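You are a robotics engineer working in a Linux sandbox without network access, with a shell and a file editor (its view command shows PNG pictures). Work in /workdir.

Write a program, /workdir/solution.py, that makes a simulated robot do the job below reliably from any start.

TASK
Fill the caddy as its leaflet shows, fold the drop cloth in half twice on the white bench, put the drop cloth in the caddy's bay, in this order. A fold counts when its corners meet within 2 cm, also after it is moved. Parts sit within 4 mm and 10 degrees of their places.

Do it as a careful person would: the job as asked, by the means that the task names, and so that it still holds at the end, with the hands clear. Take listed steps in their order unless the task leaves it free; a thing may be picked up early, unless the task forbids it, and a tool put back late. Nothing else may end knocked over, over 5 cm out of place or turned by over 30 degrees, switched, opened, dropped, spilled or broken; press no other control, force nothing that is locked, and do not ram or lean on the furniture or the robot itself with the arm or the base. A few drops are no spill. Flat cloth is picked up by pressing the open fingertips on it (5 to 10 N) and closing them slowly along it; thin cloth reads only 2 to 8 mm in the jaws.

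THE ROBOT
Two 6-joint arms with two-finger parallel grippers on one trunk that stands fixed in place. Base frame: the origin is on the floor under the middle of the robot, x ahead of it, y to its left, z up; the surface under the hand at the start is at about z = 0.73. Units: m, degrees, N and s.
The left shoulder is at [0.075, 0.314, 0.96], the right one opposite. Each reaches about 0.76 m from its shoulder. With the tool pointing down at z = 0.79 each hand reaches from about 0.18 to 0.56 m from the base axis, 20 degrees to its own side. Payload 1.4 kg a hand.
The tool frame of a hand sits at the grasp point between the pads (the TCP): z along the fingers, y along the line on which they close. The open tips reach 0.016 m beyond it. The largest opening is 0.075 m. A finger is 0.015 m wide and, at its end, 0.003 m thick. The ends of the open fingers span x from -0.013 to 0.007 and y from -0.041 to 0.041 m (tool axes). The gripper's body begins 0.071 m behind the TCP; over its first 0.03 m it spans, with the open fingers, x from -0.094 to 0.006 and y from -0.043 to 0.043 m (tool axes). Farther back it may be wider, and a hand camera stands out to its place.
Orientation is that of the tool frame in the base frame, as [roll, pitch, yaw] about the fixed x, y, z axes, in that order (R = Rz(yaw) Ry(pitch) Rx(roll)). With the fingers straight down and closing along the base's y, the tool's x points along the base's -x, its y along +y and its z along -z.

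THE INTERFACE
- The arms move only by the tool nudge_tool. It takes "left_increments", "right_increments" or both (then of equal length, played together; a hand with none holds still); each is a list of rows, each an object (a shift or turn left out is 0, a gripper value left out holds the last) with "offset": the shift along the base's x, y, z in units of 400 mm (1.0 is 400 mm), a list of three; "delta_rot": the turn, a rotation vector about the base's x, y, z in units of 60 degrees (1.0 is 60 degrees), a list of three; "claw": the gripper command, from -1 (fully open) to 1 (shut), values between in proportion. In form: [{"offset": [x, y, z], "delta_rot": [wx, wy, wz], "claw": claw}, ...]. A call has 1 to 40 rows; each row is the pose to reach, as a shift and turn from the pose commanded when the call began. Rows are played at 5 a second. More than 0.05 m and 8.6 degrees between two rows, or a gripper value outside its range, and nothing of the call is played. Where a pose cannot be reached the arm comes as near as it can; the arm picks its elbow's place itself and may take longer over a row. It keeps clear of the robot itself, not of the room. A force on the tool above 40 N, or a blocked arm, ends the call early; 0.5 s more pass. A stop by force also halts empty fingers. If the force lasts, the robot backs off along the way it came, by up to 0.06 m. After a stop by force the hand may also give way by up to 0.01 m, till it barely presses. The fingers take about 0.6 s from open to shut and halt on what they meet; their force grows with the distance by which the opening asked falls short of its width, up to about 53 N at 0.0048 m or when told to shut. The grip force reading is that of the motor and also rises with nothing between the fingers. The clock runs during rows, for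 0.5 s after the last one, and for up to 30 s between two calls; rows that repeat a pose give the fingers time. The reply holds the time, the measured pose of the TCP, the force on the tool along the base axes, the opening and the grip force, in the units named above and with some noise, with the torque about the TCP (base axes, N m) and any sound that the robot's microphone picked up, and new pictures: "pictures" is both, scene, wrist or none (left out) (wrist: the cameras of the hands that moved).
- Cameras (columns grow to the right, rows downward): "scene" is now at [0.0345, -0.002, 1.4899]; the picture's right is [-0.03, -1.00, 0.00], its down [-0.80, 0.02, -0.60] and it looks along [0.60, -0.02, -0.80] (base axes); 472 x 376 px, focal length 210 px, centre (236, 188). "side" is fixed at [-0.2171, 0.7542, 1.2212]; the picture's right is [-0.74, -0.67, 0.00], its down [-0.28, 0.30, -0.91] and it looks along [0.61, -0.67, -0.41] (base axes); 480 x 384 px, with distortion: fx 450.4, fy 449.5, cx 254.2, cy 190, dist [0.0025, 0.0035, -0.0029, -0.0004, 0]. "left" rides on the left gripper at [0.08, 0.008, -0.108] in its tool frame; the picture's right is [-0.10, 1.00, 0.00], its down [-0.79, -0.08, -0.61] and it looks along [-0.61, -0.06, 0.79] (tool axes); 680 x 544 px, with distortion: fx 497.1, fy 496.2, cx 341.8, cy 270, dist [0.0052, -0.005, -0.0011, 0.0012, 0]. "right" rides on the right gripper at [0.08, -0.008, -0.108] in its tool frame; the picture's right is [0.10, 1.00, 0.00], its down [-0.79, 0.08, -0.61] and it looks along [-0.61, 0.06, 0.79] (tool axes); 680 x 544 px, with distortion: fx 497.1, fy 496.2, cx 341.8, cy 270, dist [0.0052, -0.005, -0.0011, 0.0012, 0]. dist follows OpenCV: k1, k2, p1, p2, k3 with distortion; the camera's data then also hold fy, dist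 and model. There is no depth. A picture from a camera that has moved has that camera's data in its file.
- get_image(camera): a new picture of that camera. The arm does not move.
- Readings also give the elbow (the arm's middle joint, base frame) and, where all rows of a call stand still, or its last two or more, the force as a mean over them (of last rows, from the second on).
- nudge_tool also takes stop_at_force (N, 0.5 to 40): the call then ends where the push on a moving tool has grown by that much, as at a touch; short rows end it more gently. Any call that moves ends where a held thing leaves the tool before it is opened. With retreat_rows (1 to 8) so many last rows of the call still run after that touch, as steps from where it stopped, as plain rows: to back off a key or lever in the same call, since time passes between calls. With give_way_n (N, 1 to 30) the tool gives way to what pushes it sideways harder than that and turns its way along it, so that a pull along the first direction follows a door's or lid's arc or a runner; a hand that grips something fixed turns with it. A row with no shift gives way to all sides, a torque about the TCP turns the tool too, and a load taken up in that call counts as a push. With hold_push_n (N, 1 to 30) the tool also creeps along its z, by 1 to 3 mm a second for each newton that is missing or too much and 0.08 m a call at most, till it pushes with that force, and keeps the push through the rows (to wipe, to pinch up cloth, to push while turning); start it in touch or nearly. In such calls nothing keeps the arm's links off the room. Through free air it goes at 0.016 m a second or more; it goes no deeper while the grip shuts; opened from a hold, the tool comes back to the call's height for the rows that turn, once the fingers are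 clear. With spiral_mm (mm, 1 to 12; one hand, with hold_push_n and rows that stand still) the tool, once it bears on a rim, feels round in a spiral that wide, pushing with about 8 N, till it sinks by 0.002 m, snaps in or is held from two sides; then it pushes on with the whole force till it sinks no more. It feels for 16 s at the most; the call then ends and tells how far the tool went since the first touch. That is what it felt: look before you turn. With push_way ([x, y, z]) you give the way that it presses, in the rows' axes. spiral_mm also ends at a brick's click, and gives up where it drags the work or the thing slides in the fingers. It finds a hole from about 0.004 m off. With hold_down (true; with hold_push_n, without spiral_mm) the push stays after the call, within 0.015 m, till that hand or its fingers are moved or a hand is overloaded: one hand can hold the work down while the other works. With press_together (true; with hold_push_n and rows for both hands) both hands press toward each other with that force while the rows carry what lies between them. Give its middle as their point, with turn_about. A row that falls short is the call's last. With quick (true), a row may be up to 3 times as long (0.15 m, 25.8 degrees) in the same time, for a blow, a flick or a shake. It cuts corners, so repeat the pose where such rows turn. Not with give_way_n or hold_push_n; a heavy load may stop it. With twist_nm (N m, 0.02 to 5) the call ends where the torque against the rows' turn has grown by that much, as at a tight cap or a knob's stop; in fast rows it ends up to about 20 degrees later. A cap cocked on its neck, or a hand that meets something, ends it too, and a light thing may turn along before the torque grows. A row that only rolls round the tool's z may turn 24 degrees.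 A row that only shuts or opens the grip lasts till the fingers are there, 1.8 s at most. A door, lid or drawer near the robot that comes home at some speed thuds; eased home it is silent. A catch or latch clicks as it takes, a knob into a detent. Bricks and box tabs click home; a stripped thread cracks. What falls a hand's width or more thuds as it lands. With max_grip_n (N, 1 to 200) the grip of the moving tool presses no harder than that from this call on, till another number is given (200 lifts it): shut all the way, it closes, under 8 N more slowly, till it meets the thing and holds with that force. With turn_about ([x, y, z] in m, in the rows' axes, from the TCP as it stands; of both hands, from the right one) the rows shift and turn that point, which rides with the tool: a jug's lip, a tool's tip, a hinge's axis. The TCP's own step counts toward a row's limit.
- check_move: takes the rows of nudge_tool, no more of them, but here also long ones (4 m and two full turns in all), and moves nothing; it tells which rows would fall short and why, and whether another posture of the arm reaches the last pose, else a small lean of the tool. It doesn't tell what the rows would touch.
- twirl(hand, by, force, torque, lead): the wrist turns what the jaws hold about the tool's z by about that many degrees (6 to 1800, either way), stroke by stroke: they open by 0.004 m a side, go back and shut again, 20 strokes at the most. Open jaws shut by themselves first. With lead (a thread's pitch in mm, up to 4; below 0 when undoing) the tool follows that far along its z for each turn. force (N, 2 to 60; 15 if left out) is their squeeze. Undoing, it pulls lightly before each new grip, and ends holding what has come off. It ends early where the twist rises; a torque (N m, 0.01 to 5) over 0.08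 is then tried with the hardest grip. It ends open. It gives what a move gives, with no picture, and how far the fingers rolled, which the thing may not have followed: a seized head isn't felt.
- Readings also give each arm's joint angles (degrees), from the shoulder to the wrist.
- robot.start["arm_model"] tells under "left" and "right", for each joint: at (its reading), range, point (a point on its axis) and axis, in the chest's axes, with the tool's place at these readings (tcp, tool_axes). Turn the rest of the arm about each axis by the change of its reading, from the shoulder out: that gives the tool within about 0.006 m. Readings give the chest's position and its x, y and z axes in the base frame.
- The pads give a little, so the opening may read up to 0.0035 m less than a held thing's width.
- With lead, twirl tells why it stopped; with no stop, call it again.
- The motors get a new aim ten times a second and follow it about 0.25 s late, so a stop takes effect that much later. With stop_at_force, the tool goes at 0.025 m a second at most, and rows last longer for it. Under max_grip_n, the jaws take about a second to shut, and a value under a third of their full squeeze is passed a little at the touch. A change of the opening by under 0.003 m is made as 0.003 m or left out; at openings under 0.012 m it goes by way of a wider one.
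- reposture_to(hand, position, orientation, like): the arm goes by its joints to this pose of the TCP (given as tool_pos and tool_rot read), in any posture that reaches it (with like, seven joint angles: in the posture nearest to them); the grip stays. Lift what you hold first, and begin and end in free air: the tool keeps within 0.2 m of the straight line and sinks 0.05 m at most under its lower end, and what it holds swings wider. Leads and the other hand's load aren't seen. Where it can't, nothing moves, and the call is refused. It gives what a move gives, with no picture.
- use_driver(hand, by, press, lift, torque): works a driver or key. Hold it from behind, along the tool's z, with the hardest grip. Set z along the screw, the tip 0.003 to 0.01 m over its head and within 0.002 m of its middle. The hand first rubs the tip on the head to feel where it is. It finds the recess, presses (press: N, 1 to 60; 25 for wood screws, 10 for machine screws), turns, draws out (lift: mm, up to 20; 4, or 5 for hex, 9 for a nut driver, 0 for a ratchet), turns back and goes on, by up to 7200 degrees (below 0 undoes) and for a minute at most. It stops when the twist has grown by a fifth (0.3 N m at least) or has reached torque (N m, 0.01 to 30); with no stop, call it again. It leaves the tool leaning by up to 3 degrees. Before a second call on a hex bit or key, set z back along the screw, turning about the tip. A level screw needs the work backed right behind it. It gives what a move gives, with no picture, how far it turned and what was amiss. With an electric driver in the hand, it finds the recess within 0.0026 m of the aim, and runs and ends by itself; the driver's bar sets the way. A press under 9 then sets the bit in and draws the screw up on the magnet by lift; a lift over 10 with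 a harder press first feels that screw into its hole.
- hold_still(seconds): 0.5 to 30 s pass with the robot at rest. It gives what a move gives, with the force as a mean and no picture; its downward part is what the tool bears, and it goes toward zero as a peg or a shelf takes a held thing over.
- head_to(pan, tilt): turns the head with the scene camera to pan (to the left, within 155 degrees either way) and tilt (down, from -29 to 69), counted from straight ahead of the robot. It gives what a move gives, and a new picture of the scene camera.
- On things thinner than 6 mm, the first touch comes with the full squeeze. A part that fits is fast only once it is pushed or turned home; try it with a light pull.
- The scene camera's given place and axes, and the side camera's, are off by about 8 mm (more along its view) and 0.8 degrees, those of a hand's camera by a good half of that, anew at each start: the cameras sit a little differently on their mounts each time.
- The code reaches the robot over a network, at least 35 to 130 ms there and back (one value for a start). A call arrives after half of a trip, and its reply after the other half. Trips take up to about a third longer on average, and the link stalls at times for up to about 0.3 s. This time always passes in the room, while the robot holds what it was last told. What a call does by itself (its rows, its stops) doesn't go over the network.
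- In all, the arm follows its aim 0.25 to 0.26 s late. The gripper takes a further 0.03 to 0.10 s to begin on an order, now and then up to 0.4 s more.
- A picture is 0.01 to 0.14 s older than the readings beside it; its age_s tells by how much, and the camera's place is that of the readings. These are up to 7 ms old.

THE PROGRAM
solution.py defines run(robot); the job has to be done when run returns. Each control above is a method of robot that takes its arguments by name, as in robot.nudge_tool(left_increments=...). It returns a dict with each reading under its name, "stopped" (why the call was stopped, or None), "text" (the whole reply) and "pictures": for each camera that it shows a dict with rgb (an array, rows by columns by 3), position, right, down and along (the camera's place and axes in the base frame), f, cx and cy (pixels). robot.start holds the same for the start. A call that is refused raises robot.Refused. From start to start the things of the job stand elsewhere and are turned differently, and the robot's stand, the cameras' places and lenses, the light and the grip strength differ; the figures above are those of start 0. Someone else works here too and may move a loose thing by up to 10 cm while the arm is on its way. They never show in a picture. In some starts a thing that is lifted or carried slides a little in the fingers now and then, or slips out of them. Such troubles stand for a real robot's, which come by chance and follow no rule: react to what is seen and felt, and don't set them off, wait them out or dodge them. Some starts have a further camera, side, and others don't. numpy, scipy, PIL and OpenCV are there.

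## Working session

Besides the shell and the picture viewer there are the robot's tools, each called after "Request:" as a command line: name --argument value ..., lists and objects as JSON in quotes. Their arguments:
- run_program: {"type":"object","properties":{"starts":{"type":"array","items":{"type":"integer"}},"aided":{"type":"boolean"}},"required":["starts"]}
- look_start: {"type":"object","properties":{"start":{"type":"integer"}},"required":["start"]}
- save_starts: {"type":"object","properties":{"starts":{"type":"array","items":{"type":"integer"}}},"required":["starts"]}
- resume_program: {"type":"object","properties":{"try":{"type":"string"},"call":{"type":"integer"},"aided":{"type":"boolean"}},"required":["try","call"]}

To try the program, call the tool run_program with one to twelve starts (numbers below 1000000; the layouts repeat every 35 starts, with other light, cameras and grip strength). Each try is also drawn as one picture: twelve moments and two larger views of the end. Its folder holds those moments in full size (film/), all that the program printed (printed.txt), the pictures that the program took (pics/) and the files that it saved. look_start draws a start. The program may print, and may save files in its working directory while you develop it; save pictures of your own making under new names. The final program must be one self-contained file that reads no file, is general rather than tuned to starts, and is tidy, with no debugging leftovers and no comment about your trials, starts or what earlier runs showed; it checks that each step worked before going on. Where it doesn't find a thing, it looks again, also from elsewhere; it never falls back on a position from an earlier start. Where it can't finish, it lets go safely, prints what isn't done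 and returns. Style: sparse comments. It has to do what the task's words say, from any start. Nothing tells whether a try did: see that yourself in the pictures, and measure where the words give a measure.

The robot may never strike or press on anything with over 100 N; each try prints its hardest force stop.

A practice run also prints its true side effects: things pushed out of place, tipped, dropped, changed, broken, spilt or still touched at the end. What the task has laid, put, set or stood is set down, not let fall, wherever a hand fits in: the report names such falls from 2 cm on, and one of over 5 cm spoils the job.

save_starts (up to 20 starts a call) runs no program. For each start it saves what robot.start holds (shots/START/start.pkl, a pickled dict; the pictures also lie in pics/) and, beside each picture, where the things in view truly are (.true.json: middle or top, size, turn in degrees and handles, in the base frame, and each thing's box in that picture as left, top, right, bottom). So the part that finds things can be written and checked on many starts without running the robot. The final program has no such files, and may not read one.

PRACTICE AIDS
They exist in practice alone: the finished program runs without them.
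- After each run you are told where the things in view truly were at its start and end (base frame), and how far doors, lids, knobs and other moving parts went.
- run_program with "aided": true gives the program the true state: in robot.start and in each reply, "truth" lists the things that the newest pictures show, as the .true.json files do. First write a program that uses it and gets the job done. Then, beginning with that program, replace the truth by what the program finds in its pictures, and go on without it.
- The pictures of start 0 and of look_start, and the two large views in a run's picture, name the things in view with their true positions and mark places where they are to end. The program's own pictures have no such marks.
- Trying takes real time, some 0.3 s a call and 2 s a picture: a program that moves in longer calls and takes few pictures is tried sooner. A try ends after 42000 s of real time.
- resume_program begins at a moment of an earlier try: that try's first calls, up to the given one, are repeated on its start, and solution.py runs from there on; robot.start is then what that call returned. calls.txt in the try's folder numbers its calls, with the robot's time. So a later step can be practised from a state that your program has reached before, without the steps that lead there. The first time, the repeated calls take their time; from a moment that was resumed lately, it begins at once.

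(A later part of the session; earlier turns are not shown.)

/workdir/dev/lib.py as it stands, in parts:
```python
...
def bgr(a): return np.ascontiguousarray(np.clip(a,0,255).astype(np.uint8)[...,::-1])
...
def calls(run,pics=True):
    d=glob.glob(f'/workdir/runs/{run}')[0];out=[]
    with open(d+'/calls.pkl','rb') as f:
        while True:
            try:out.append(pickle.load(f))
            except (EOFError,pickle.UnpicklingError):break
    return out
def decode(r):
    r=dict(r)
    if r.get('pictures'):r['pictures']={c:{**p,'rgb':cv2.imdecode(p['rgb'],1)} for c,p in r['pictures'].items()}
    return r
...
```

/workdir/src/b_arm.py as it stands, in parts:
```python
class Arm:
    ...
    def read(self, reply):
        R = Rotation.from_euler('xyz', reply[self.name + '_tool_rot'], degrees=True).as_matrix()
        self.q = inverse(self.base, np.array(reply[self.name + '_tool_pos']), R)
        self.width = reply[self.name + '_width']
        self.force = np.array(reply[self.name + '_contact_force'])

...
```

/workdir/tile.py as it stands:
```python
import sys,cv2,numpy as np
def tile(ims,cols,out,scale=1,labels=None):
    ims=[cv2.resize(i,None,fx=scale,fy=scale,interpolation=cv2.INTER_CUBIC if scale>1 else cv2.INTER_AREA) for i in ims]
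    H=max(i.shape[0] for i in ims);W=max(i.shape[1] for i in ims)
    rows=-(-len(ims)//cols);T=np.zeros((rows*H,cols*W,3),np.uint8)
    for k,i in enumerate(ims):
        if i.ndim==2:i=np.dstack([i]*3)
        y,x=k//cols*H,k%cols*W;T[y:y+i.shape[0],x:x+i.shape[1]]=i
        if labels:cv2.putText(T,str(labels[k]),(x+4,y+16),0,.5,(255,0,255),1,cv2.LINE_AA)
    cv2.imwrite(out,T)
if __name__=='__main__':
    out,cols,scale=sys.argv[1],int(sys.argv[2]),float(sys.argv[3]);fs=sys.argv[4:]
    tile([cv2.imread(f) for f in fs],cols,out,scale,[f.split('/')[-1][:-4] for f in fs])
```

```bash
cd /workdir && cat src/c_view.py src/e_world.py dev/lib.py
```

```text
# ------------------------------------------------------------------ vision

# Outline of a finger in the hand camera's view: x, y beyond the pad's face, z (tool axes).
FINGER = np.array([[6.6, 23.6, -52], [6.6, 7.55, -13.6], [6.5, 2.7, 14.3], [5.9, 0, 13.7],
                   [-4.4, 0, 13.7], [-17, 0, -0.4], [-56.6, 2.7, -43.9]]) / 1000


def finger_outlines(width):
    return [(FINGER + [0, width / 2, 0]) * [1, side, 1] for side in (1, -1)]


class Edges:
    """Contour samples: points, tangents, and the colour step from left to right of each (zero for any step)."""

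    def __init__(self, points, tangents, step):
        self.points = np.reshape(points, (-1, 3))
        self.tangents = np.broadcast_to(tangents, self.points.shape)
        self.steps = np.broadcast_to(np.asarray(step, float), self.points.shape)

    @staticmethod
    def join(parts):
        return Edges(*(np.vstack([getattr(e, name) for e in parts]) for name in ('points', 'tangents', 'steps')))

    @staticmethod
    def line(a, b, count, step):
        a, b = np.array(a, float), np.array(b, float)
        return Edges(a + np.outer((np.arange(count) + 1) / (count + 1), b - a), unit(b - a), step)

    @staticmethod
    def circle(centre, radius, count, step):
        a = np.arange(count) * 2 * pi / count
        return Edges(centre + radius * level(a), level(a + pi / 2), step)

    def moved(self, p, R):
        return Edges(self.points @ R.T + p, self.tangents @ R.T, self.steps)

    def __getitem__(self, index):
        return Edges(self.points[index], self.tangents[index], self.steps[index])


class View:
    """An undistorted picture with the pose of its camera."""

    def __init__(self, picture, arm=None, q=None):
        self.focal = np.array([picture['f'], picture.get('fy', picture['f'])])
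        self.centre = np.array([picture['cx'], picture['cy']], float)
        lens = np.vstack([np.c_[np.diag(self.focal), self.centre], [0, 0, 1]])
        rgb = cv2.undistort(np.asarray(picture['rgb']), lens, np.array(picture.get('dist', np.zeros(5)), float))
        self.image = cv2.GaussianBlur(rgb.astype(np.float32), (0, 0), 0.7)
        self.hidden = np.ones(rgb.shape[:2], np.uint8)
        self.hidden[4:-4, 4:-4] = 0
        self.p, self.R = np.array(picture['position'], float), camera_axes(picture)
        self.arm, self.blurs = arm, {}
        if arm:
            self.q, self.width, self.play = arm.q if q is None else q, arm.width, np.zeros(6)
            self.place()

    def tool(self):
        return self.arm.pose(self.q + self.play)

    def place(self):
        p, R = self.tool()
        self.p, self.R = p + R @ self.arm.eye[0], R @ self.arm.eye[1]

    def hide_gripper(self):
        p, R = self.tool()
        self.hidden[430:] = 1
        for outline in finger_outlines(self.width):
            uv = self.project(np.vstack([outline, outline[0] - [0.04, 0, 0]]) @ R.T + p)
            polygon = [uv.round().astype(np.int32)]
            cv2.fillPoly(self.hidden, polygon, 1)
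            cv2.polylines(self.hidden, polygon, True, 1, 7)
        return self

    def without(self, parts):
        """The same view with these parts masked."""
        view = copy(self)
        view.hidden = self.hidden.copy()
        for part in parts:
            ring = (part.radius + 0.001) * level(np.arange(16) * pi / 8) @ frame_along(part.axis, unit(part.axis + NORTH + 0.3)).T
            points = np.vstack([ring + part.along(s) for s in (part.sunk, part.length)])
            if ((points - self.p) @ self.R[:, 2]).min() > 0.02:
                cv2.fillConvexPoly(view.hidden, cv2.convexHull(self.project(points).round().astype(np.int32)), 1)
        return view

    def project(self, points):
        c = (points - self.p) @ self.R
        return c[..., :2] / np.maximum(c[..., 2:], 1e-3) * self.focal + self.centre

    def ray(self, uv):
        xy = (np.asarray(uv) - self.centre) / self.focal
        return np.concatenate([xy, np.ones_like(xy[..., :1])], -1) @ self.R.T

    def on_plane(self, uv, z):
        ray = self.ray(uv)
        return self.p + ray * (z - self.p[2]) / np.minimum(ray[..., 2:], -1e-3)

    def sample(self, uv, image=None):
        """Picture values at pixel positions, and whether these can be seen."""
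        at = np.clip(uv, -9, 9999).astype(np.float32).reshape(-1, uv.shape[-2], 2)
        values = cv2.remap(self.image if image is None else image, at, None, cv2.INTER_LINEAR)
        seen = cv2.remap(self.hidden, at, None, cv2.INTER_NEAREST, borderValue=1) == 0
        return values.reshape(uv.shape[:-1] + values.shape[2:]), seen.reshape(uv.shape[:-1])

    def normals(self, edges):
        uv = self.project(edges.points)
        along = unit(self.project(edges.points + 1e-4 * edges.tangents) - uv)
        return uv, along[:, ::-1] * [-1, 1]

    def match(self, edges, reach):
        """The strongest fitting colour step near each sample: pixel, normal, found, visible."""
        uv, normal = self.normals(edges)
        s = np.arange(-reach - 1.5, reach + 1.6, 0.5)
        colours, seen = self.sample(uv[:, None] + normal[:, None] * s[:, None])
        change = (colours[:, 4:] - colours[:, :-4]) * (seen[:, 4:] & seen[:, :-4])[..., None]
        size = norm(edges.steps, axis=1)[:, None]
        slope = np.where(size > 0, np.einsum('nsc,nc->ns', change, unit(edges.steps)), norm(change, axis=2))
        s, size = s[2:-2], np.where(size > 0, size, 50)
        peaks = (slope[:, 1:-1] >= slope[:, :-2]) & (slope[:, 1:-1] > slope[:, 2:])
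        merit = np.minimum(slope, 0.3 * size) * (1 - 0.5 * (s / s[-1]) ** 2) + 0.05 * slope
        k = 1 + (merit[:, 1:-1] * peaks).argmax(1)
        i = np.arange(len(k))
        a, b, c = slope[i, k - 1], slope[i, k], slope[i, k + 1]
        offset = s[k] + 0.25 * np.clip((a - c) / np.minimum(a - 2 * b + c, -1e-6), -2, 2)
        visible = seen[:, seen.shape[1] // 2]
        found = visible & peaks[i, k - 1] & (b > np.maximum(0.1 * size[:, 0], 2.5)) & seen[i, k] & seen[i, k + 4]
        return uv + normal * offset[:, None], normal, found, visible

    def misfit(self, points, pixels, normal):
        """Distances from matched edges in pixels, and their gradients by the points."""
        c = (points - self.p) @ self.R
        scaled = normal * self.focal / c[:, 2:]
        gradient = np.c_[scaled, -(scaled * c[:, :2]).sum(1) / c[:, 2]] @ self.R.T
        return ((self.project(points) - pixels) * normal).sum(1), gradient

    def contrast(self, uv, normal, steps, gap):
        """How well each colour step shows between two points gap pixels to either side; 0 where hidden."""
        if gap not in self.blurs:
            self.blurs[gap] = cv2.GaussianBlur(self.image, (0, 0), gap / 2)
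        (a, left), (b, right) = (self.sample(uv + side * gap * normal, self.blurs[gap]) for side in (-1, 1))
        weights = (steps / (0.5 * (steps ** 2).sum(-1, keepdims=True))).astype(np.float32)
        return np.clip(np.einsum('...c,...c', b - a, weights), -0.5, 1) * (left & right)

    def support(self, edges, shifts, gap):
        """How many samples of the contour show when it is shifted in space."""
        return self.contrast(self.project(edges.points + shifts[:, None]), self.normals(edges)[1], edges.steps, gap).sum(1)


def grid(reach, step):
    """Level offsets on a square grid."""
    x = np.arange(-int(reach / step), int(reach / step) + 1) * step
    return np.stack([*np.meshgrid(x, x), np.zeros((len(x), len(x)))], -1).reshape(-1, 3)


def twist_jacobian(points, gradient, centre):
    """Derivatives by a turn about centre and by a shift of the points."""
    return np.c_[np.cross(points - centre, gradient), gradient]


def robust_step(residual, jacobian, scale, state, spread):
    """One Gauss-Newton step with Cauchy weights and a Gaussian prior round zero."""
    weight = 1 / (1 + (residual / scale) ** 2) / (2 * scale) ** 2
    normal = jacobian.T @ (jacobian * weight[:, None]) + np.diag(1 / spread ** 2)
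    return -np.linalg.solve(normal, jacobian.T @ (weight * residual) + state / spread ** 2)


def fit_camera(view, edges, reaches, turn_spread, shift_spread):
    """Move the camera till the edges fit. Gives the numbers of fitting and of visible samples."""
    state, spread = np.zeros(6), np.repeat([turn_spread, shift_spread], 3)
    for reach in reaches:
        pixels, normal, found, visible = view.match(edges, reach)
        for _ in range(3):
            residual, gradient = view.misfit(edges.points[found], pixels[found], normal[found])
            step = robust_step(residual, -twist_jacobian(edges.points[found], gradient, view.p), reach / 4, state, spread)
            state += step
            view.R, view.p = turn(step[:3]) @ view.R, view.p + step[3:]
    return (np.abs(residual) < 1).sum(), visible.sum()


def calibrate_eye(arm, pictures):
    """Find the hand camera's mount from the outline of the open fingers."""
    view = View(pictures[0])
    view.image = np.sort([View(picture).image for picture in pictures], 0)[-2]
    view.hidden[436:] = 1
    view.p, view.R = arm.eye
    parts = []
    for side, outline in zip((1, -1), finger_outlines(arm.width)):
        parts += [Edges.line(a, b, count, [50 * side] * 3) for a, b, count in zip(outline, outline[1:], (14, 8, 3, 4, 8, 12))]
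    fitting, visible = fit_camera(view, Edges.join(parts), (30, 20, 12, 8, 5, 3, 2, 2), 0.007, 0.005)
    if fitting > 0.6 * visible:
        arm.eye = view.p, view.R
    return fitting > 0.6 * visible


# ----------------------------------------------------------- room to move

DEPTH = 0.018


class Part:
    """A paint pot (named by its colour) or a brush (numbered), maybe sunk in a hole."""

    def __init__(self, name, foot, axis=UP, sunk=0):
        self.name, self.foot, self.axis = name, np.array(foot, float), np.array(axis, float)
        self.is_pot, self.sunk = name in PAINTS, sunk
        self.radius, self.length = (0.015, 0.044) if self.is_pot else (0.0075, 0.098)

    def __str__(self):
        return f'the {self.name} pot' if self.is_pot else f'brush {self.name + 1}'

    @property
    def upright(self):
        return self.axis[2] > 0.8

    @property
    def middle(self):
        return self.along(self.length / 2)

    def along(self, distance):
        return self.foot + np.multiply.outer(distance, self.axis)

    def moved(self, p, R):
        return Part(self.name, R @ self.foot + p, R @ self.axis, self.sunk)

    def seen_from(self, p, R):
        return Part(self.name, (self.foot - p) @ R, self.axis @ R)

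    def distance(self, points):
        return cylinder_distance(points - self.middle, self.axis, self.radius, self.length)

    def spheres(self):
        centres = self.along(np.linspace(self.radius, self.length - self.radius, int(self.length / self.radius)))
        return np.c_[centres, np.full(len(centres), 1.1 * self.radius)]


def outside(*excesses):
    return np.sqrt(sum(np.maximum(e, 0) ** 2 for e in excesses)) + np.minimum(reduce(np.maximum, excesses), 0)


def box_distance(points, low, high):
    return outside(*(np.maximum(a - x, x - b) for x, a, b in zip(np.moveaxis(points, -1, 0), low, high)))


def cylinder_distance(offsets, axis, radius, length):
    axial = offsets @ axis
    radial = np.sqrt(np.abs(np.einsum('...i,...i', offsets, offsets) - axial ** 2))
    return outside(radial - radius, np.abs(axial) - length / 2)


@cache
def hand_spheres(width):
    """The hand as spheres (x, y, z, radius) in the tool frame."""
    spheres = [(80, 0, -108, 24), (45, 0, -125, 14), (-44, 0, -120, 34), (-44, 0, -165, 42)]
    spheres += [(x, y, -86, 17) for x in (-79, -55, -31, -8) for y in (-42, -14, 14, 42)]
    for z, front, thick in ((15, -5, 3), (8, -10, 4.5), (0, -17, 5.5), (-8, -24, 7), (-17, -32, 9), (-28, -42, 14),
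                            (-40, -53, 19), (-52, -66, 24), (-64, -82, 24)):
        pad = [(x, 0) for x in np.linspace(front, 6.5, 2 + int(-front / 11))]
        back = [(6.5, thick), (front / 2, 0.7 * thick), (front, 0.3 * thick)]
        spheres += [(x, side * (500 * width + y), z, 0.5) for x, y in pad + back for side in (1, -1)]
    return np.array(spheres) / 1000


def placed(spheres, p, R):
    return spheres[:, :3] @ R.mT + p[..., None, :]


class World:
    """What is known about the bench."""

    def __init__(self, caddy, board, sheet):
        self.arms = ()
        self.caddy, self.board, self.sheet = caddy, board, sheet
        self.parts = {i: self.brush_at_home(i) for i in range(3)}
        self.done = set()

    def brush_at_home(self, i):
        return Part(i, self.board.world([0.052 * (i - 1), 0.105, Board.TOP]), sunk=DEPTH)

    def seat(self, name):
        """The part as it is to sit in the caddy."""
        return Part(name, self.caddy.world([*Caddy.HOLES[name][:2], Caddy.FLOOR]), sunk=DEPTH)

    def regions(self, points):
        """Which points lie over the bench, the cloth, the board and the caddy."""
        sheet, board, caddy = (mark.local(points)[..., :2] for mark in (self.sheet, self.board, self.caddy))
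        bench = (np.abs(points[..., 0] - self.sheet.place[0]) < 0.25) & (np.abs(points[..., 1] + 0.1) < 0.7)
        return bench, *((np.abs(at) < half).all(-1) for at, half in ((sheet, Sheet.HALF), (board, (0.075, 0.145)), (caddy, (0.105, 0.188))))

    def floor(self, points):
        bench, sheet, board, caddy = self.regions(points)
        block = caddy & (self.caddy.local(points)[..., 1] < -0.078)
        return BENCH + np.select([block, caddy, board, sheet, bench], [Caddy.TOP, Caddy.FLOOR, Board.TOP, 0.001, 0], np.nan)

    def albedo(self, points):
        """The colour of the ground as a multiple of the bench's."""
        bench, sheet, board, caddy = (region[..., None] for region in self.regions(points))
        bench = bench & (points[..., 1:2] < self.board.place[1] + 0.15)
        return np.select([caddy, board, sheet, bench], np.array(
            [(0.8, 0.69, 0.53), (0.77, 0.63, 0.44), (1.22, 1.19, 1.11), (1, 1, 1)]), np.nan)

    def distance(self, points, skip=()):
        """From points to the nearest thing other than the bench top; exact up to some centimetres."""
        def near(centre, radius):
            return box_distance(centre, low, high) < radius + 0.07

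        flat = points.reshape(-1, 3).T.copy()
        low, high = flat.min(1, initial=9), flat.max(1, initial=-9)
        sheet = self.sheet.local(points)
        gaps = [np.maximum(0.82 * (Sheet.HALF[0] + 0.02 + 0.7 * sheet[..., 2] - sheet[..., 0]), np.abs(sheet[..., 1] + 0.03) - 0.27)]
        if near(self.caddy.frame[0], 0.215):
            at = self.caddy.local(points)
            gaps += [np.maximum(box_distance(at, (-0.105, -0.078, -1), (0.105, 0.188, Caddy.RIM)),
                                -box_distance(at, (-0.1, -0.073, Caddy.FLOOR), (0.1, 0.183, 1))),
                     box_distance(at, (-0.105, -0.188, -1), (0.105, -0.078, Caddy.TOP))]
        if near(self.board.frame[0], 0.165):
            at = self.board.local(points)
            gaps += [box_distance(at, (-0.075, -0.145, -1), (0.075, 0.145, Board.TOP)),
                     box_distance(at, (-0.067, 0.09, -1), (0.067, 0.12, 0.03))]
        gaps += [part.distance(points) for name, part in self.parts.items() if name not in skip and near(part.middle, 0.03)]
        return reduce(np.minimum, gaps)

    def clearance(self, spheres, p, R, skip=()):
        points = placed(spheres, p, R)
        return (np.minimum(self.distance(points, skip), points[..., 2] - BENCH + 0.002) - spheres[:, 3]).min(-1)


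def arm_spheres(base, q, width):
    """Centres and radii of spheres that cover an arm, for one or many postures."""
    p, R, (_, shoulder, elbow, knuckle, wrist, _), axes = forward(base, q)
    knob = elbow + 0.06 * unit(np.cross(knuckle - elbow, axes[2]))
    links = [(a + t * (b - a), r) for a, b, r in ((shoulder, elbow, 0.04), (knob, knuckle, 0.035)) for t in (0.2, 0.4, 0.6, 0.8)]
    links += [(elbow, 0.055), (knob, 0.048), (knuckle, 0.045), (wrist, 0.04), (wrist + 0.06 * axes[4], 0.038)]
    hand = hand_spheres(width)
    hand = hand[(hand[:, 3] > 0.01) | (np.arange(len(hand)) % 7 == 0)]
    centres = np.concatenate([np.stack([centre for centre, _ in links], -2), placed(hand, p, R)], -2)
    return centres, np.r_[[r for _, r in links], hand[:, 3]]


def arms_gap(postures, width):
    """Room between the arms: the lesser of the true one and the one that the robot reckons with."""
    gaps = []
    for true in (0, 1):
        (a, ra), (b, rb) = (arm_spheres(arm.base + true * arm.shift, q + true * arm.offsets, width) for arm, q in postures.items())
        squares = (a * a).sum(-1)[..., None] + (b * b).sum(-1)[..., None, :] - 2 * a @ b.mT
        gaps.append((np.sqrt(np.abs(squares)) - ra[:, None] - rb).min((-1, -2)))
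    return np.minimum(*gaps)


def trunk_clearance(arm, p, R, width=OPEN):
    """Distance to the zone round its trunk that the robot itself keeps the hand out of."""
    spheres = hand_spheres(width)
    points = placed(spheres, *forward(arm.base, arm.joints(p, R))[:2])
    slab = box_distance(points, (-1, -0.45, 0.77), (0.168, 0.45, 0.895))
    shoulder = cylinder_distance(points - arm.base - UP, UP, 0.085, 0.4)
    return (np.minimum(slab, shoulder) - spheres[:, 3]).min(-1)
import sys,glob,pickle,json,os,time
sys.path[:0]=['/workdir']
from tile import tile
for _f in sorted(glob.glob('/workdir/src/*.py')): exec(compile(open(_f).read(),_f,'exec'))
np.set_printoptions(precision=4,suppress=True,linewidth=170)
def bgr(a): return np.ascontiguousarray(np.clip(a,0,255).astype(np.uint8)[...,::-1])
def shot(s): return pickle.load(open(f'/workdir/shots/{s}/start.pkl','rb'))
def truth(s): return json.load(open(f'/workdir/shots/{s%35}/pics/000_scene.true.json'))['things']
def dots(v,uv,col=(255,0,255),r=1,k=1):
    for u in np.reshape(uv,(-1,2)):
        if np.abs(u).max()<5000: cv2.circle(v,(int(((u[0]+.5)*k-.5)*16),int(((u[1]+.5)*k-.5)*16)),int(16*r),col,-1,cv2.LINE_AA,4)
def rect(view,o,ex,ey,nx,ny):
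    i,j=np.meshgrid(np.arange(nx),np.arange(ny))
    v,s=view.sample(view.project(np.asarray(o)+i[...,None]*np.asarray(ex)+j[...,None]*np.asarray(ey)));return v,s
def calls(run,pics=True):
    d=glob.glob(f'/workdir/runs/{run}')[0];out=[]
    with open(d+'/calls.pkl','rb') as f:
        while True:
            try:out.append(pickle.load(f))
            except (EOFError,pickle.UnpicklingError):break
    return out
def decode(r):
    r=dict(r)
    if r.get('pictures'):r['pictures']={c:{**p,'rgb':cv2.imdecode(p['rgb'],1)} for c,p in r['pictures'].items()}
    return r
class EndOfLog(BaseException):pass
class Replay:
    class Refused(Exception):pass
    def __init__(s,run):s.c=calls(run);s.start=decode(s.c[0][2]);s.n=0;s.truth={};s._truth(s.start)
    def _truth(s,r):
        t=r.get('truth') or []
        if isinstance(t,dict):t=t.get('things',[])
        if t:s.fresh=t
        for x in t:s.truth[x['name']]=x
    def __getattr__(s,name):
        if name.startswith('_'):raise AttributeError(name)
        def call(**k):
            s.n+=1
            if s.n>=len(s.c) or s.c[s.n][0]!=name:raise EndOfLog(f'{s.n} wanted {name}')
            s._truth(s.c[s.n][2]);return decode(s.c[s.n][2])
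        return call
def log(*a):print(*a)
def true_marks(s):
    T={t['name']:t for t in truth(s)};oc=np.array(T['drop cloth']['own_corners']);c=T['paint caddy'];b=T['brown project board']
    return Caddy([*c['centre'][:2],radians(c['yaw'])]),Board([*b['centre'][:2],radians(b['yaw'])]),Sheet([*oc.mean(0)[:2],bearing(oc[3]+oc[2]-oc[0]-oc[1])])
def gauge(world,s):
    "p,R taking true coordinates to the program's"
    A=np.array([m.frame[0] for m in true_marks(s)[:2]]);B=np.array([world.caddy.frame[0],world.board.frame[0]])
    R=about(UP,bearing(B[1]-B[0])-bearing(A[1]-A[0]));return B[1]-R@A[1],R
def surveyed(run):
    w=Worker(Replay(run));w.world=w.overview();views=w.survey();return w,views
def saved(s):
    "world, views, true parts of a stored survey"
    d=pickle.load(open(f'/workdir/v/sv{s}.pkl','rb'));views=[]
    for e in d['views']:
        v=View.__new__(View);v.__dict__.update(e);v.image=v.image.astype(np.float32);v.blurs={};v.name=v.arm;views.append(v)
    p,R=d['gauge'];T={}
    for t in d['truth']:
        if 'pot' in t['name']:T[t['name'].split()[0]]=(R@np.array(t['centre'])+p,t['tilt'],t['yaw'])
    return World(*(k(p) for k,p in zip((Caddy,Board,Sheet),d['marks']))),views,T
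def crop_part(P,f,size=200,what=None):
    v=P.view;uv=v.project(f.middle);r=(f.length*.55+.012)*497/norm(v.p-f.middle);M=np.array([[2*r/size,0,uv[0]-r],[0,2*r/size,uv[1]-r]])
    src=bgr(v.image) if what is None else bgr(np.repeat(what[...,None],3,2)*255)
    im=cv2.warpAffine(src,M,(size,size),flags=cv2.WARP_INVERSE_MAP|cv2.INTER_CUBIC)
    pts,_,fa=(POT if f.is_pot else BRUSH).contour(f.foot[None],f.axis[None],v.p);dots(im,(v.project(pts[0][fa[0]])-uv+r)*size/2/r,r=.8);return im
```

```bash
cd /workdir && ls runs/014_start1 && cat runs/014_start1/log.txt | grep -v '^PR' | cut -c1-170 | head -150
```

```text
calls.pkl
calls.txt
film
film.png
log.txt
pics
printed.txt
solution.py
state.pkl
state state after call 10
   notice red (array([0.2844, 0.2822, 0.7631]), array([-0.03, -0.03,  1.  ]), np.float64(0.26), np.float64(0.27))
   notice yellow (array([0.5517, 0.2801, 0.7446]), array([ 1.  , -0.04,  0.01]), np.float64(0.23), np.float64(0.2))
   notice green (array([0.2331, 0.2018, 0.7642]), array([-0.02,  0.  , -1.  ]), np.float64(0.21), np.float64(0.16))
   notice blue (array([0.3605, 0.3574, 0.751 ]), array([0.01, 0.  , 1.  ]), np.float64(0.32), np.float64(0.31))
   notice white (array([0.1711, 0.3114, 0.7522]), array([ 0.  , -0.01,  1.  ]), np.float64(0.44), np.float64(0.3))
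   notice black (array([0.3037, 0.349 , 0.7505]), array([ 0.01, -0.  ,  1.  ]), np.float64(0.39), np.float64(0.36))
MOVE red 0 right pitch 35 t 46
12 hover right p [0.2763 0.2612 0.8366] pitch 37.1 F [ -3.  -10.7   1.1] w 0.0442 g 0.1 stop None
   notice red (array([0.2864, 0.293 , 0.7651]), array([-0.01, -0.02,  1.  ]), np.float64(0.17), np.float64(0.19))
MOVE red 0 right pitch 35 t 71
13 hover right p [0.2832 0.2763 0.8388] pitch 36.6 F [ -4.5 -11.4  -0.2] w 0.0442 g 0.1 stop None
   notice red (array([0.2862, 0.284 , 0.7644]), array([ 0.03, -0.03,  1.  ]), np.float64(0.21), np.float64(0.11))
   grasp miss [-0.4 -0.9 -0.6]
16 gripped right p [0.2851 0.2814 0.787 ] pitch 36.8 F [-2.6 -7.   2.1] w 0.0291 g 16.0 stop None
17 lifted right p [0.2842 0.2776 0.7989] pitch 35.6 F [-1.1 -0.3 -2.5] w 0.0291 g 17.2 stop None
   held scores [np.float64(0.06), np.float64(0.29), np.float64(0.29)]
   held [20.7 -0.4 28. ] [-34.5   0.7] moved [-3.3 -0.4 -9.7]
18 above right p [ 0.3829 -0.0373  0.7929] pitch 34.7 F [ 2.9  4.6 -2.8] w 0.0291 g 16.2 stop None
   held scores [np.float64(0.32), np.float64(0.32), np.float64(0.21)]
   held [20.6 -1.  28. ] [-34.2   1.8] moved [-0.1 -0.5  0.1]
   down [3.6 2.8 1.5] [-0.011  -0.0122  0.9999]
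24 left right p [ 0.3787 -0.0424  0.818 ] pitch 35.6 F [ 2.6  3.2 -2.5] w 0.0451 g 0.0 stop None
   notice red (array([ 0.3798, -0.0388,  0.7538]), array([ 0.01, -0.  ,  1.  ]), np.float64(0.35), np.float64(0.3))
MOVE red 0 right pitch -5 t 92
25 hover right p [ 0.3834 -0.0392  0.83  ] pitch 5.3 F [-6.7 -6.5 -0.1] w 0.0451 g 0.1 stop None
   notice red (array([ 0.3776, -0.036 ,  0.7523]), array([ 0.02, -0.01,  1.  ]), np.float64(0.31), np.float64(0.28))
   grasp miss [-4.1  0.6 -1. ]
32 gripped right p [ 0.3762 -0.0392  0.7757] pitch 6.7 F [-5.9 -3.6  0.8] w 0.0291 g 16.4 stop None
33 lifted right p [ 0.3764 -0.0395  0.801 ] pitch 7.1 F [-0.4 -0.7 -2.4] w 0.0291 g 16.8 stop None
   held scores [np.float64(0.29), np.float64(0.32), np.float64(0.3)]
   held [-15.1   0.1  36.8] [23.3 -0.6] moved [-7.   0.1 -8. ]
34 aim right p [ 0.274  -0.3445  0.8166] pitch 23.1 F [0.7 0.6 2.1] w 0.0291 g 16.0 stop None
   held scores [np.float64(0.31), np.float64(0.34), np.float64(0.29)]
   held [-8.5 -0.2 42.6] [ 7.7 -0.1] moved [ 6.6 -0.2  5.9]
   seat share 0.62 [-1.3  0.2 -0.8] OFF [-7.2  1.6] h 20.9
35 aim right p [ 0.2725 -0.3448  0.8027] pitch 6.9 F [ 4.5 -0.4 -1.4] w 0.0291 g 15.8 stop None
   held scores [np.float64(0.32), np.float64(0.32), np.float64(0.2)]
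   held [-8.7 -0.  42.8] [ 7.8 -0. ] moved [-0.3  0.1  0.2]
   seat share 0.72 [-1.8  0.9 -0.2] OFF [ 4.  -1.2] h 5.3
36 aim right p [ 0.2683 -0.3438  0.7988] pitch 9.0 F [-3.4  1.2  1. ] w 0.0291 g 16.3 stop None
   held scores [np.float64(0.35), np.float64(0.31), np.float64(0.22)]
   held [-7.8 -0.3 42.7] [6.6 0.4] moved [ 0.9 -0.2 -0.1]
   seat share 0.70 [-2.6  1.3 -0.6] OFF [-1.8 -0.1] h 2.0
37 aim right p [ 0.2693 -0.3436  0.8005] pitch 7.0 F [ 4.2  0.2 -1.6] w 0.0291 g 16.7 stop None
   held scores [np.float64(0.32), np.float64(0.37), np.float64(0.29)]
   held [-7.6 -0.4 38.9] [11.3  0.5] moved [ 0.3 -0.2 -3.8]
   seat share 0.68 [-1.9  1.1 -0.2] OFF [ 0.2 -0. ] h 7.1
38 aim right p [ 0.2718 -0.3444  0.7957] pitch 12.0 F [-4.9  1.7  0.8] w 0.0291 g 16.3 stop None
   held scores [np.float64(0.3), np.float64(0.35), np.float64(0.33)]
   held [-7.1 -0.4 42.9] [5.3 0.6] moved [0.4 0.1 4. ]
   seat share 0.67 [-2.6  1.2 -0.2] OFF [-1.2  0.1] h -1.5
39 aim right p [ 0.2694 -0.3435  0.8002] pitch 6.0 F [ 4.3  0.1 -2.4] w 0.0291 g 16.5 stop None
   held scores [np.float64(0.33), np.float64(0.32), np.float64(0.25)]
   held [-8.4 -0.3 43.1] [6.7 0.9] moved [-1.2  0.1  0.3]
   seat share 0.69 [-2.1  0.9 -0.3] OFF [1.6 0.4] h 2.7
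40 aim right p [ 0.2684 -0.3446  0.8004] pitch 7.4 F [-3.5  2.5  0.8] w 0.0291 g 16.3 stop None
   held scores [np.float64(0.33), np.float64(0.33), np.float64(0.31)]
   held [-8.6 -0.1 43.3] [6.7 0.9] moved [-0.2  0.2  0.2]
   seat share 0.70 [-2.8  1.1 -0.4] OFF [ 0.4 -0.3] h 2.7
41 aim right p [ 0.2666 -0.3441  0.7941] pitch 7.6 F [0.8 0.8 6.5] w 0.0291 g 16.3 stop None
   held scores [np.float64(0.3), np.float64(0.34), np.float64(0.36)]
   held [-6.2 -0.5 42.7] [4.3 1.1] moved [ 2.4 -0.4 -0.5]
   seat share 0.65 [-1.8  0.9 -1.2] OFF [-4.7  0.4] h -1.9
42 aim right p [ 0.2692 -0.3446  0.7995] pitch 4.8 F [ 3.9  0.  -1.6] w 0.0291 g 16.4 stop None
   held scores [np.float64(0.26), np.float64(0.34), np.float64(0.24)]
   held [-16.5  -0.2  36.9] [25.1  0.3] moved [-10.3   0.3  -5.9]
   seat share 0.70 [-1.8  0.7 -0.3] OFF [10.6 -1.8] h 7.9
43 aim right p [ 0.2744 -0.3446  0.7966] pitch 25.2 F [-4.6  0.1  0.8] w 0.0291 g 16.3 stop None
   held scores [np.float64(0.34), np.float64(0.34), np.float64(0.26)]
   held [-15.8  -0.   36.5] [24.5 -0.3] moved [ 0.7  0.2 -0.4]
   seat share 0.54 [-2.   1.7  0.2] OFF [ 1.8 -0.5] h 2.7
44 aim right p [ 0.2708 -0.3437  0.7969] pitch 25.0 F [ 5.  -2.5 -2.9] w 0.0291 g 16.0 stop None
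   held scores [np.float64(0.33), np.float64(0.33), np.float64(0.26)]
   held [-15.5   0.2  36. ] [24.4 -1.1] moved [ 0.3  0.3 -0.5]
   seat share 0.57 [-0.6  1.4 -0. ] OFF [-3.1  0.8] h 3.8
45 aim right p [ 0.2725 -0.3439  0.7956] pitch 24.4 F [ 4.3 -2.7 -3.6] w 0.0291 g 16.7 stop None
   held scores [np.float64(0.34), np.float64(0.34), np.float64(0.28)]
   held [-15.7   0.4  35.8] [25.2 -1.9] moved [-0.2  0.2 -0.2]
   seat share 0.55 [-1.3  1.5  0.1] OFF [-0.2  0.2] h 2.4
46 aim right p [ 0.2754 -0.3433  0.7914] pitch 25.2 F [-4.4  0.8  4.8] w 0.0291 g 15.7 stop None
   held scores [np.float64(0.27), np.float64(0.27), np.float64(0.28)]
   held [-15.5   0.4  35.1] [25.9 -1.8] moved [ 0.1  0.  -0.8]
   seat share 0.57 [-1.8  2.1 -0.2] OFF [ 2.7 -0.6] h -0.8
47 aim right p [ 0.2753 -0.3444  0.7921] pitch 26.1 F [-2.6  0.9  0.6] w 0.0291 g 15.9 stop None
   held scores [np.float64(0.27), np.float64(0.28), np.float64(0.28)]
   held [-27.1   0.5  26.4] [45.5 -2.4] moved [-11.5   0.   -8.7]
   seat share 0.55 [-2.1  1.4  0.4] OFF [16.4 -3. ] h 2.1
48 aim right p [ 0.2732 -0.3431  0.7959] pitch 45.0 F [-4.5  0.1  1.8] w 0.0291 g 16.5 stop None
   held scores [np.float64(0.27), np.float64(0.34), np.float64(0.23)]
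   held [-15.1   0.5  34.9] [25.  -2.2] moved [12.   0.1  8.5]
   seat share 0.63 [-1.1  1.8  1.2] OFF [-12.6   2.6] h 5.5
49 aim right p [ 0.2708 -0.3425  0.7957] pitch 24.5 F [ 4.3 -1.5 -1.9] w 0.0291 g 16.7 stop None
   held scores [np.float64(0.3), np.float64(0.3), np.float64(0.26)]
   held [-14.7   0.6  34.9] [25.1 -2.1] moved [ 0.4  0.1 -0. ]
   seat share 0.59 [-1.3  1.6  0.1] OFF [-2.5  0.8] h 3.8
51 above right p [ 0.2749 -0.3463  0.8019] pitch 22.8 F [ 3.9 -0.4 -2.9] w 0.0291 g 16.6 stop None
   held scores [np.float64(0.32), np.float64(0.31), np.float64(0.26)]
   held [-15.5   0.2  36.6] [24.1 -0.6] moved [-0.4  0.1 -0.1]
   down [ 8.5 -1.8  1.5] [-0.0351  0.0032  0.9994]
57 left right p [ 0.2941 -0.3483  0.8122] pitch 20.1 F [-0.2 -0.7 -2.6] w 0.0454 g 0.1 stop None
   notice red (array([ 0.2825, -0.3421,  0.7761]), array([ 0.  ,  0.01, -1.  ]), np.float64(0.19), np.float64(0.15))
MOVE yellow 3 left pitch 105 t 172
58 hover left p [0.5447 0.2751 0.8064] pitch 15.9 F [-7.6  0.2  0.4] w 0.0442 g 0.2 stop None
   notice yellow (array([0.5547, 0.2805, 0.7436]), array([ 1.  , -0.05,  0.01]), np.float64(0.42), np.float64(0.25))
   grasp miss [-2.8 -0.4 -0.5]
63 gripped left p [0.5476 0.2811 0.7498] pitch 14.3 F [ 3.1 -0.6 -0.5] w 0.0291 g 16.5 stop None
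64 lifted left p [0.5483 0.281  0.7746] pitch 13.8 F [ 3.6 -0.6 -2.2] w 0.0291 g 16.7 stop None
   held scores [np.float64(0.28), np.float64(0.29), np.float64(0.27)]
   held [15.9  0.2 -1.6] [-106.8 -177.6] moved [-0.1  0.2 -4.2]
65 above left p [0.2825 0.0944 0.7713] pitch 15.7 F [0.9 0.4 2.3] w 0.0291 g 16.2 stop None
   held scores [np.float64(0.32), np.float64(0.32), np.float64(0.29)]
   held [15.8 -0.  -1.6] [-106.9 -178. ] moved [-0.1 -0.2  0. ]
   down [ 2.2 -2.2  1.6] [ 0.6967 -0.7173  0.0078]
70 left left p [0.2863 0.0912 0.8036] pitch 18.1 F [ 0.8  0.5 -3.2] w 0.0445 g 0.1 stop None
   notice yellow (array([0.2903, 0.0803, 0.7461]), array([ 0.72, -0.7 ,  0.01]), np.float64(0.47), np.float64(0.35))
MOVE yellow 1 right pitch 53 t 200
72 hover right p [0.3154 0.0539 0.7808] pitch 36.5 F [-0.6 -0.9  1.6] w 0.0454 g 0.0 stop None
   notice yellow (array([0.2869, 0.0833, 0.7473]), array([ 0.71, -0.7 ,  0.02]), np.float64(0.37), np.float64(0.31))
   grasp miss [ 0.1  0.9 -1. ]
77 gripped right p [0.3029 0.0699 0.7523] pitch 36.6 F [ 0.4 -0.9  2.6] w 0.0291 g 16.9 stop None
78 lifted right p [0.3013 0.0692 0.7794] pitch 36.8 F [ 6.   3.2 -3.5] w 0.0291 g 16.3 stop None
   held scores [np.float64(0.32), np.float64(0.34), np.float64(0.24)]
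   held [32.3 -0.9 29. ] [-51.1   1.8] moved [ 1.2 -0.9 -0.8]
79 above right p [ 0.3717 -0.0429  0.7925] pitch 50.0 F [-0.9  0.2  1.9] w 0.0288 g 16.8 stop None
   held scores [np.float64(0.27), np.float64(0.33), np.float64(0.27)]
   held [33.  -1.1 30.3] [-51.2   1.2] moved [ 0.7 -0.2  1.3]
   down [2.1 2.5 1.5] [-0.0112 -0.0142  0.9998]
83 left right p [ 0.3767 -0.0421  0.8356] pitch 54.2 F [ 3.1  3.8 -2.7] w 0.0445 g 0.1 stop None
   notice yellow (array([ 0.3792, -0.039 ,  0.7555]), array([ 0.03,  0.03, -1.  ]), np.float64(0.16), np.float64(0.0))
MOVE yellow 3 right pitch -128 t 229
84 hover right p [ 0.356  -0.0176  0.8046] pitch 52.0 F [ 0.2 -0.5  2.6] w 0.0445 g 0.2 stop None
   notice yellow (array([ 0.3746, -0.0333,  0.7527]), array([-0., -0.,  1.]), np.float64(0.42), np.float64(0.25))
MOVE yellow 0 right pitch -5 t 235
85 hover right p [ 0.3752 -0.0335  0.8285] pitch 5.1 F [-7.7 -6.  -0.1] w 0.0445 g 0.1 stop None
   notice yellow (array([ 0.3793, -0.0363,  0.7522]), array([ 0.02, -0.01,  1.  ]), np.float64(0.29), np.float64(0.27))
   grasp miss [ 1.2 -0.7  0.6]
88 gripped right p [ 0.3808 -0.0352  0.7759] pitch 5.6 F [0.3 0.4 1.9] w 0.0288 g 16.2 stop None
89 lifted right p [ 0.3796 -0.0364  0.7995] pitch 6.2 F [-1.   0.7 -4.3] w 0.0288 g 16.5 stop None
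   held scores [np.float64(0.25), np.float64(0.3), np.float64(0.29)]
   held [-9.5 -0.2 37.8] [22.9 -0.3] moved [-7.3 -0.2 -7.9]
90 aim right p [ 0.2889 -0.3989  0.8172] pitch 23.4 F [-0.5  0.7  1.5] w 0.0285 g 16.2 stop None
   held scores [np.float64(0.25), np.float64(0.25), np.float64(0.24)]
   held [-11.2  -0.5  40.8] [25.4 -0.5] moved [-1.7 -0.3  3. ]
   seat share 0.68 [-2.2 -0.3  1.3] OFF [ 3.2 -1.9] h 20.0
91 aim right p [ 0.2899 -0.3983  0.8005] pitch 24.4 F [-3.2  0.5  0.4] w 0.0285 g 15.8 stop None
   held scores [np.float64(0.27), np.float64(0.35), np.float64(0.32)]
   held [-2.2 -0.1 43.8] [10.1 -0.4] moved [9.  0.4 2.9]
   seat share 0.63 [-2.4 -0.3  1.2] OFF [-5.8 -0.4] h 4.5
92 aim right p [ 0.2867 -0.398   0.8035] pitch 10.0 F [ 5.4 -0.6 -2. ] w 0.0285 g 16.4 stop None
```

```bash
cd /workdir && cat src/d_marks.py | sed -n 1,110p
```

```text
# --------------------------------------------------- caddy, board and cloth

PAINTS = {'red': (170, 40, 35), 'yellow': (215, 170, 40), 'green': (45, 115, 55),
          'blue': (45, 65, 135), 'white': (225, 220, 200), 'black': (45, 42, 38)}
WHITE, WOOD, BROWN, SHADE, CREAM, STRIPE = np.array(
    [(195, 190, 175), (205, 170, 100), (135, 97, 55), (70, 52, 28), (225, 210, 165), (85, 115, 145)], float)


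def box_outline(eye, low, high, step, spacing=0.012):
    """Level edges of the outline of a box, as seen from eye."""
    corners = np.array([[low[0], low[1]], [high[0], low[1]], [high[0], high[1]], [low[0], high[1]]])
    parts = []
    for a, b in zip(corners, np.roll(corners, -1, 0)):
        z = low[2] if (eye[:2] - a) @ [b[1] - a[1], a[0] - b[0]] > 0 else high[2]
        parts.append(Edges.line([*a, z], [*b, z], int(norm(b - a) / spacing), step))
    return parts


class Landmark:
    """Something of known shape that lies flat on the bench at x, y and yaw."""

    def __init__(self, place):
        self.place = np.array(place, float)
        self.prior = self.place.copy()

    @property
    def frame(self):
        return at_height(self.place, BENCH), about(UP, self.place[2])

    def world(self, local):
        p, R = self.frame
        return np.asarray(local) @ R.T + p

    def local(self, points):
        p, R = self.frame
        return (points - p) @ R

    def edges(self, view):
        return self.shape(self.local(view.p)).moved(*self.frame)


class Caddy(Landmark):
    TOP, RIM, FLOOR = 0.024, 0.036, 0.006
    HOLES = {colour: (-0.075 + 0.052 * (i % 3), -0.107 - 0.052 * (i // 3), 0.024) for i, colour in enumerate(PAINTS)}
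    HOLES.update({i: (0.083, -0.095 - 0.038 * i, 0.024) for i in range(3)})

    def holes(self):
        return Edges.join([Edges.circle(hole, 0.0195, 48, WOOD - PAINTS[name]) if name in PAINTS else
                           Edges.circle(hole, 0.007, 24, WOOD - SHADE) for name, hole in self.HOLES.items()])

    def shape(self, eye):
        parts = [Edges.circle(hole, 0.0195, 20, WOOD - PAINTS[name]) if name in PAINTS else
                 Edges.circle(hole, 0.007, 8, WOOD - SHADE) for name, hole in self.HOLES.items()]
        block = box_outline(eye, (-0.104, -0.188, 0), (0.104, -0.078, self.TOP), WHITE - 0.85 * WOOD)
        bay = box_outline(eye, (-0.105, -0.078, 0), (0.105, 0.188, self.RIM), WHITE - 0.85 * WOOD)
        return Edges.join(parts + block[:2] + block[3:] + bay[1:])


class Board(Landmark):
    TOP, BLOCKS = 0.012, (-0.052, 0, 0.052)

    def shape(self, eye):
        parts = box_outline(eye, (-0.075, -0.145, 0), (0.075, 0.145, self.TOP), WHITE - BROWN, 0.01)
        for x in self.BLOCKS:
            parts += box_outline(eye, (x - 0.015, 0.0905, 0.03), (x + 0.015, 0.1205, 0.03), (-30, -28, -20), 0.009)
        return Edges.join(parts)


class Sheet(Landmark):
    """The cloth while it lies open."""
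    HALF = np.array([0.1995, 0.1472])

    def shape(self, eye):
        x, y = self.HALF
        far = eye[2] > 0.6
        parts = box_outline(eye, (-x, -y, 0.001), (x, y, 0.001), (-20, 0, 20), 0.03 if far else 0.015)
        stripes = [(0.0276, 0.048)] if far else [(0.0276, 0.034), (0.0416, 0.048)]
        step = (60, 35, -10) if far else CREAM - STRIPE
        for outer, inner in stripes:
            for low, high in ((x - inner, x - outer), (outer - x, inner - x)):
                sides = box_outline(eye, (low, -y, 0.0015), (high, y, 0.0015), step, 0.01 if far else 0.024)
                ends = [Edges([(low + high) / 2, end * y, 0.0015], -end * EAST, step) for end in (-1, 1)]
                parts += sides + ends * 3
        return Edges.join(parts)


def sweep(mark, views, reach, step, yaws, gap):
    """For each yaw the best score and place on a grid round the landmark, best first."""
    shifts, places = grid(reach, step), []
    for yaw in yaws:
        trial = type(mark)(mark.place + [0, 0, yaw])
        score = sum(view.support(trial.edges(view), shifts, gap) for view in views)
        places.append((score.max(), type(mark)(trial.place + shifts[score.argmax()])))
    return sorted(places, key=lambda found: -found[0])


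def find_landmark(guess, view, yaws):
    """Search the head camera's picture. Gives the landmark and the share of its outline that fits."""
    rough = sweep(guess, [view], 0.21, 0.01, yaws, 2.5)[:6]
    score, mark = max((sweep(mark, [view], 0.015, 0.003, radians(np.arange(-4, 5)), 1.5)[0] for _, mark in rough),
                      key=lambda found: found[0])
    return mark, score / len(mark.edges(view).points)


def adjust(sightings, arms, landmarks, scale):
    """Fit the arms' calibrations and the landmarks' places to all matched edges together."""
    views = list({id(s[0]): s[0] for s in sightings}.values())
    blocks = [(arm, 'offsets', radians([3] * 6)) for arm in arms] + [(arm, 'shift', [0.012] * 3) for arm in arms]
```

```bash
cd /workdir
cat > /tmp/v.py <<'EOF'
exec(open('/workdir/dev/lib.py').read())
c=calls('014_start1')
ims=[]
for n in (33,35,41,44):
    r=decode(c[n][2]); ims.append(bgr(r['pictures']['right']['rgb']))
cv2.imwrite('/tmp/s.png',np.vstack([np.hstack(ims[:2]),np.hstack(ims[2:])]))
EOF
OMP_NUM_THREADS=1 python3 /tmp/v.py
```

```text
(no output)
```

View /tmp/s.png

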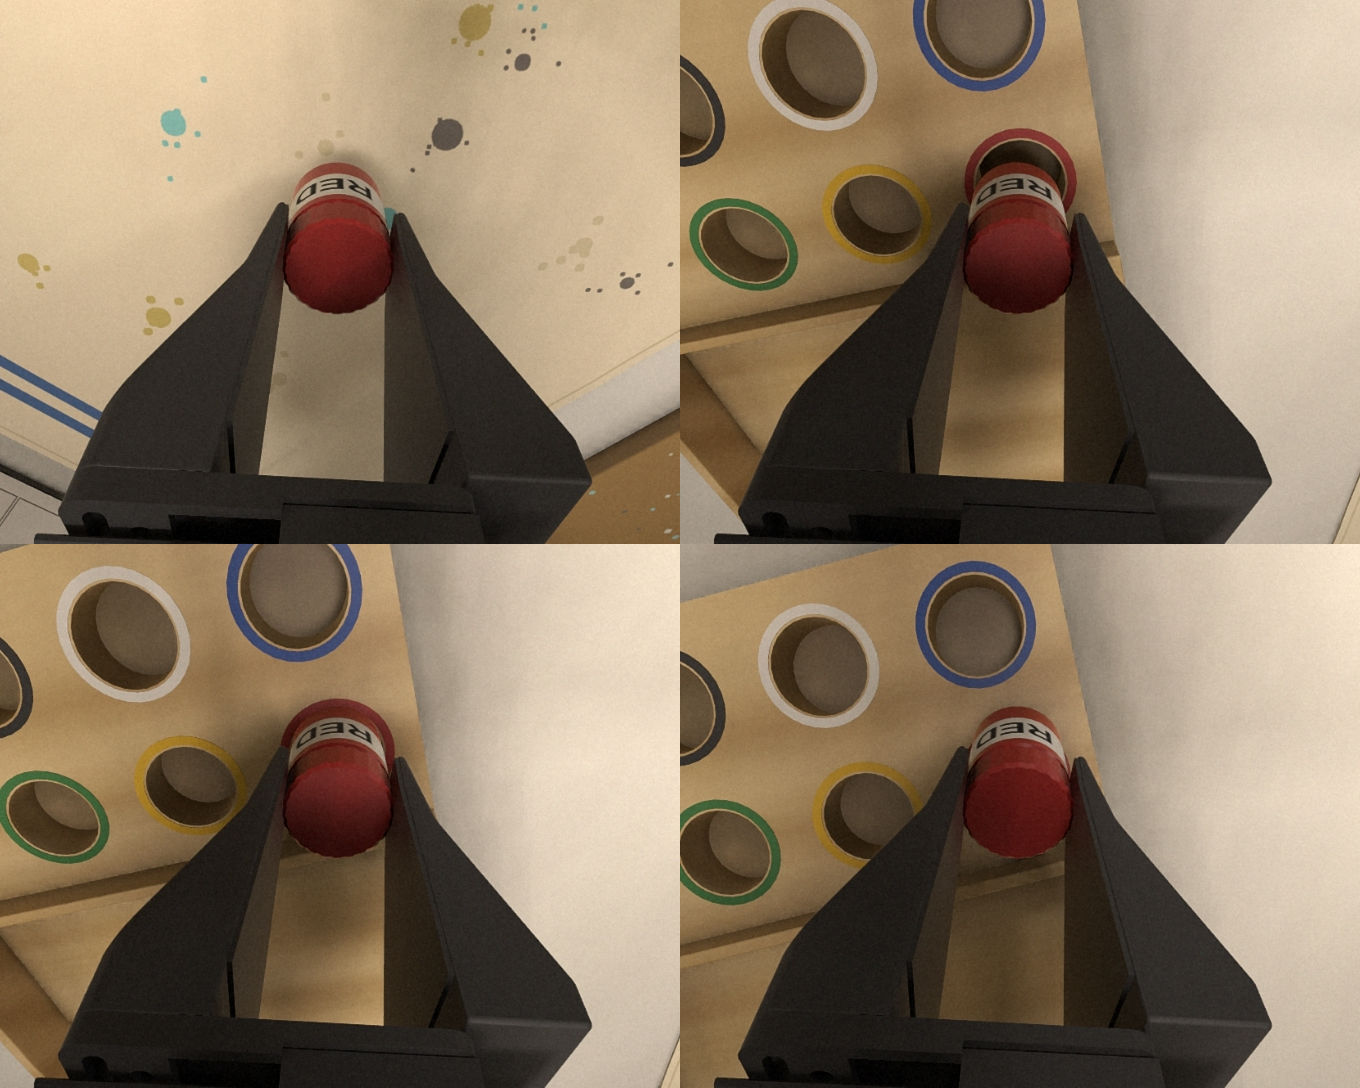

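```bash
cd /workdir && cat > /tmp/v.py <<'EOF'
exec(open('/workdir/dev/lib.py').read())
c=calls('014_start1')
ims=[]
for n,cam in ((33,'right'),(18,'right'),(64,'left'),(78,'right'),(79,'right'),(89,'right')):
    r=decode(c[n][2]); im=bgr(r['pictures'][cam]['rgb'])[140:340,250:430]
    ims.append(cv2.resize(im,None,fx=3,fy=3,interpolation=cv2.INTER_CUBIC))
cv2.imwrite('/tmp/s.png',np.vstack([np.hstack(ims[:3]),np.hstack(ims[3:])]))
EOF
OMP_NUM_THREADS=1 python3 /tmp/v.py
```

```text
(no output)
```

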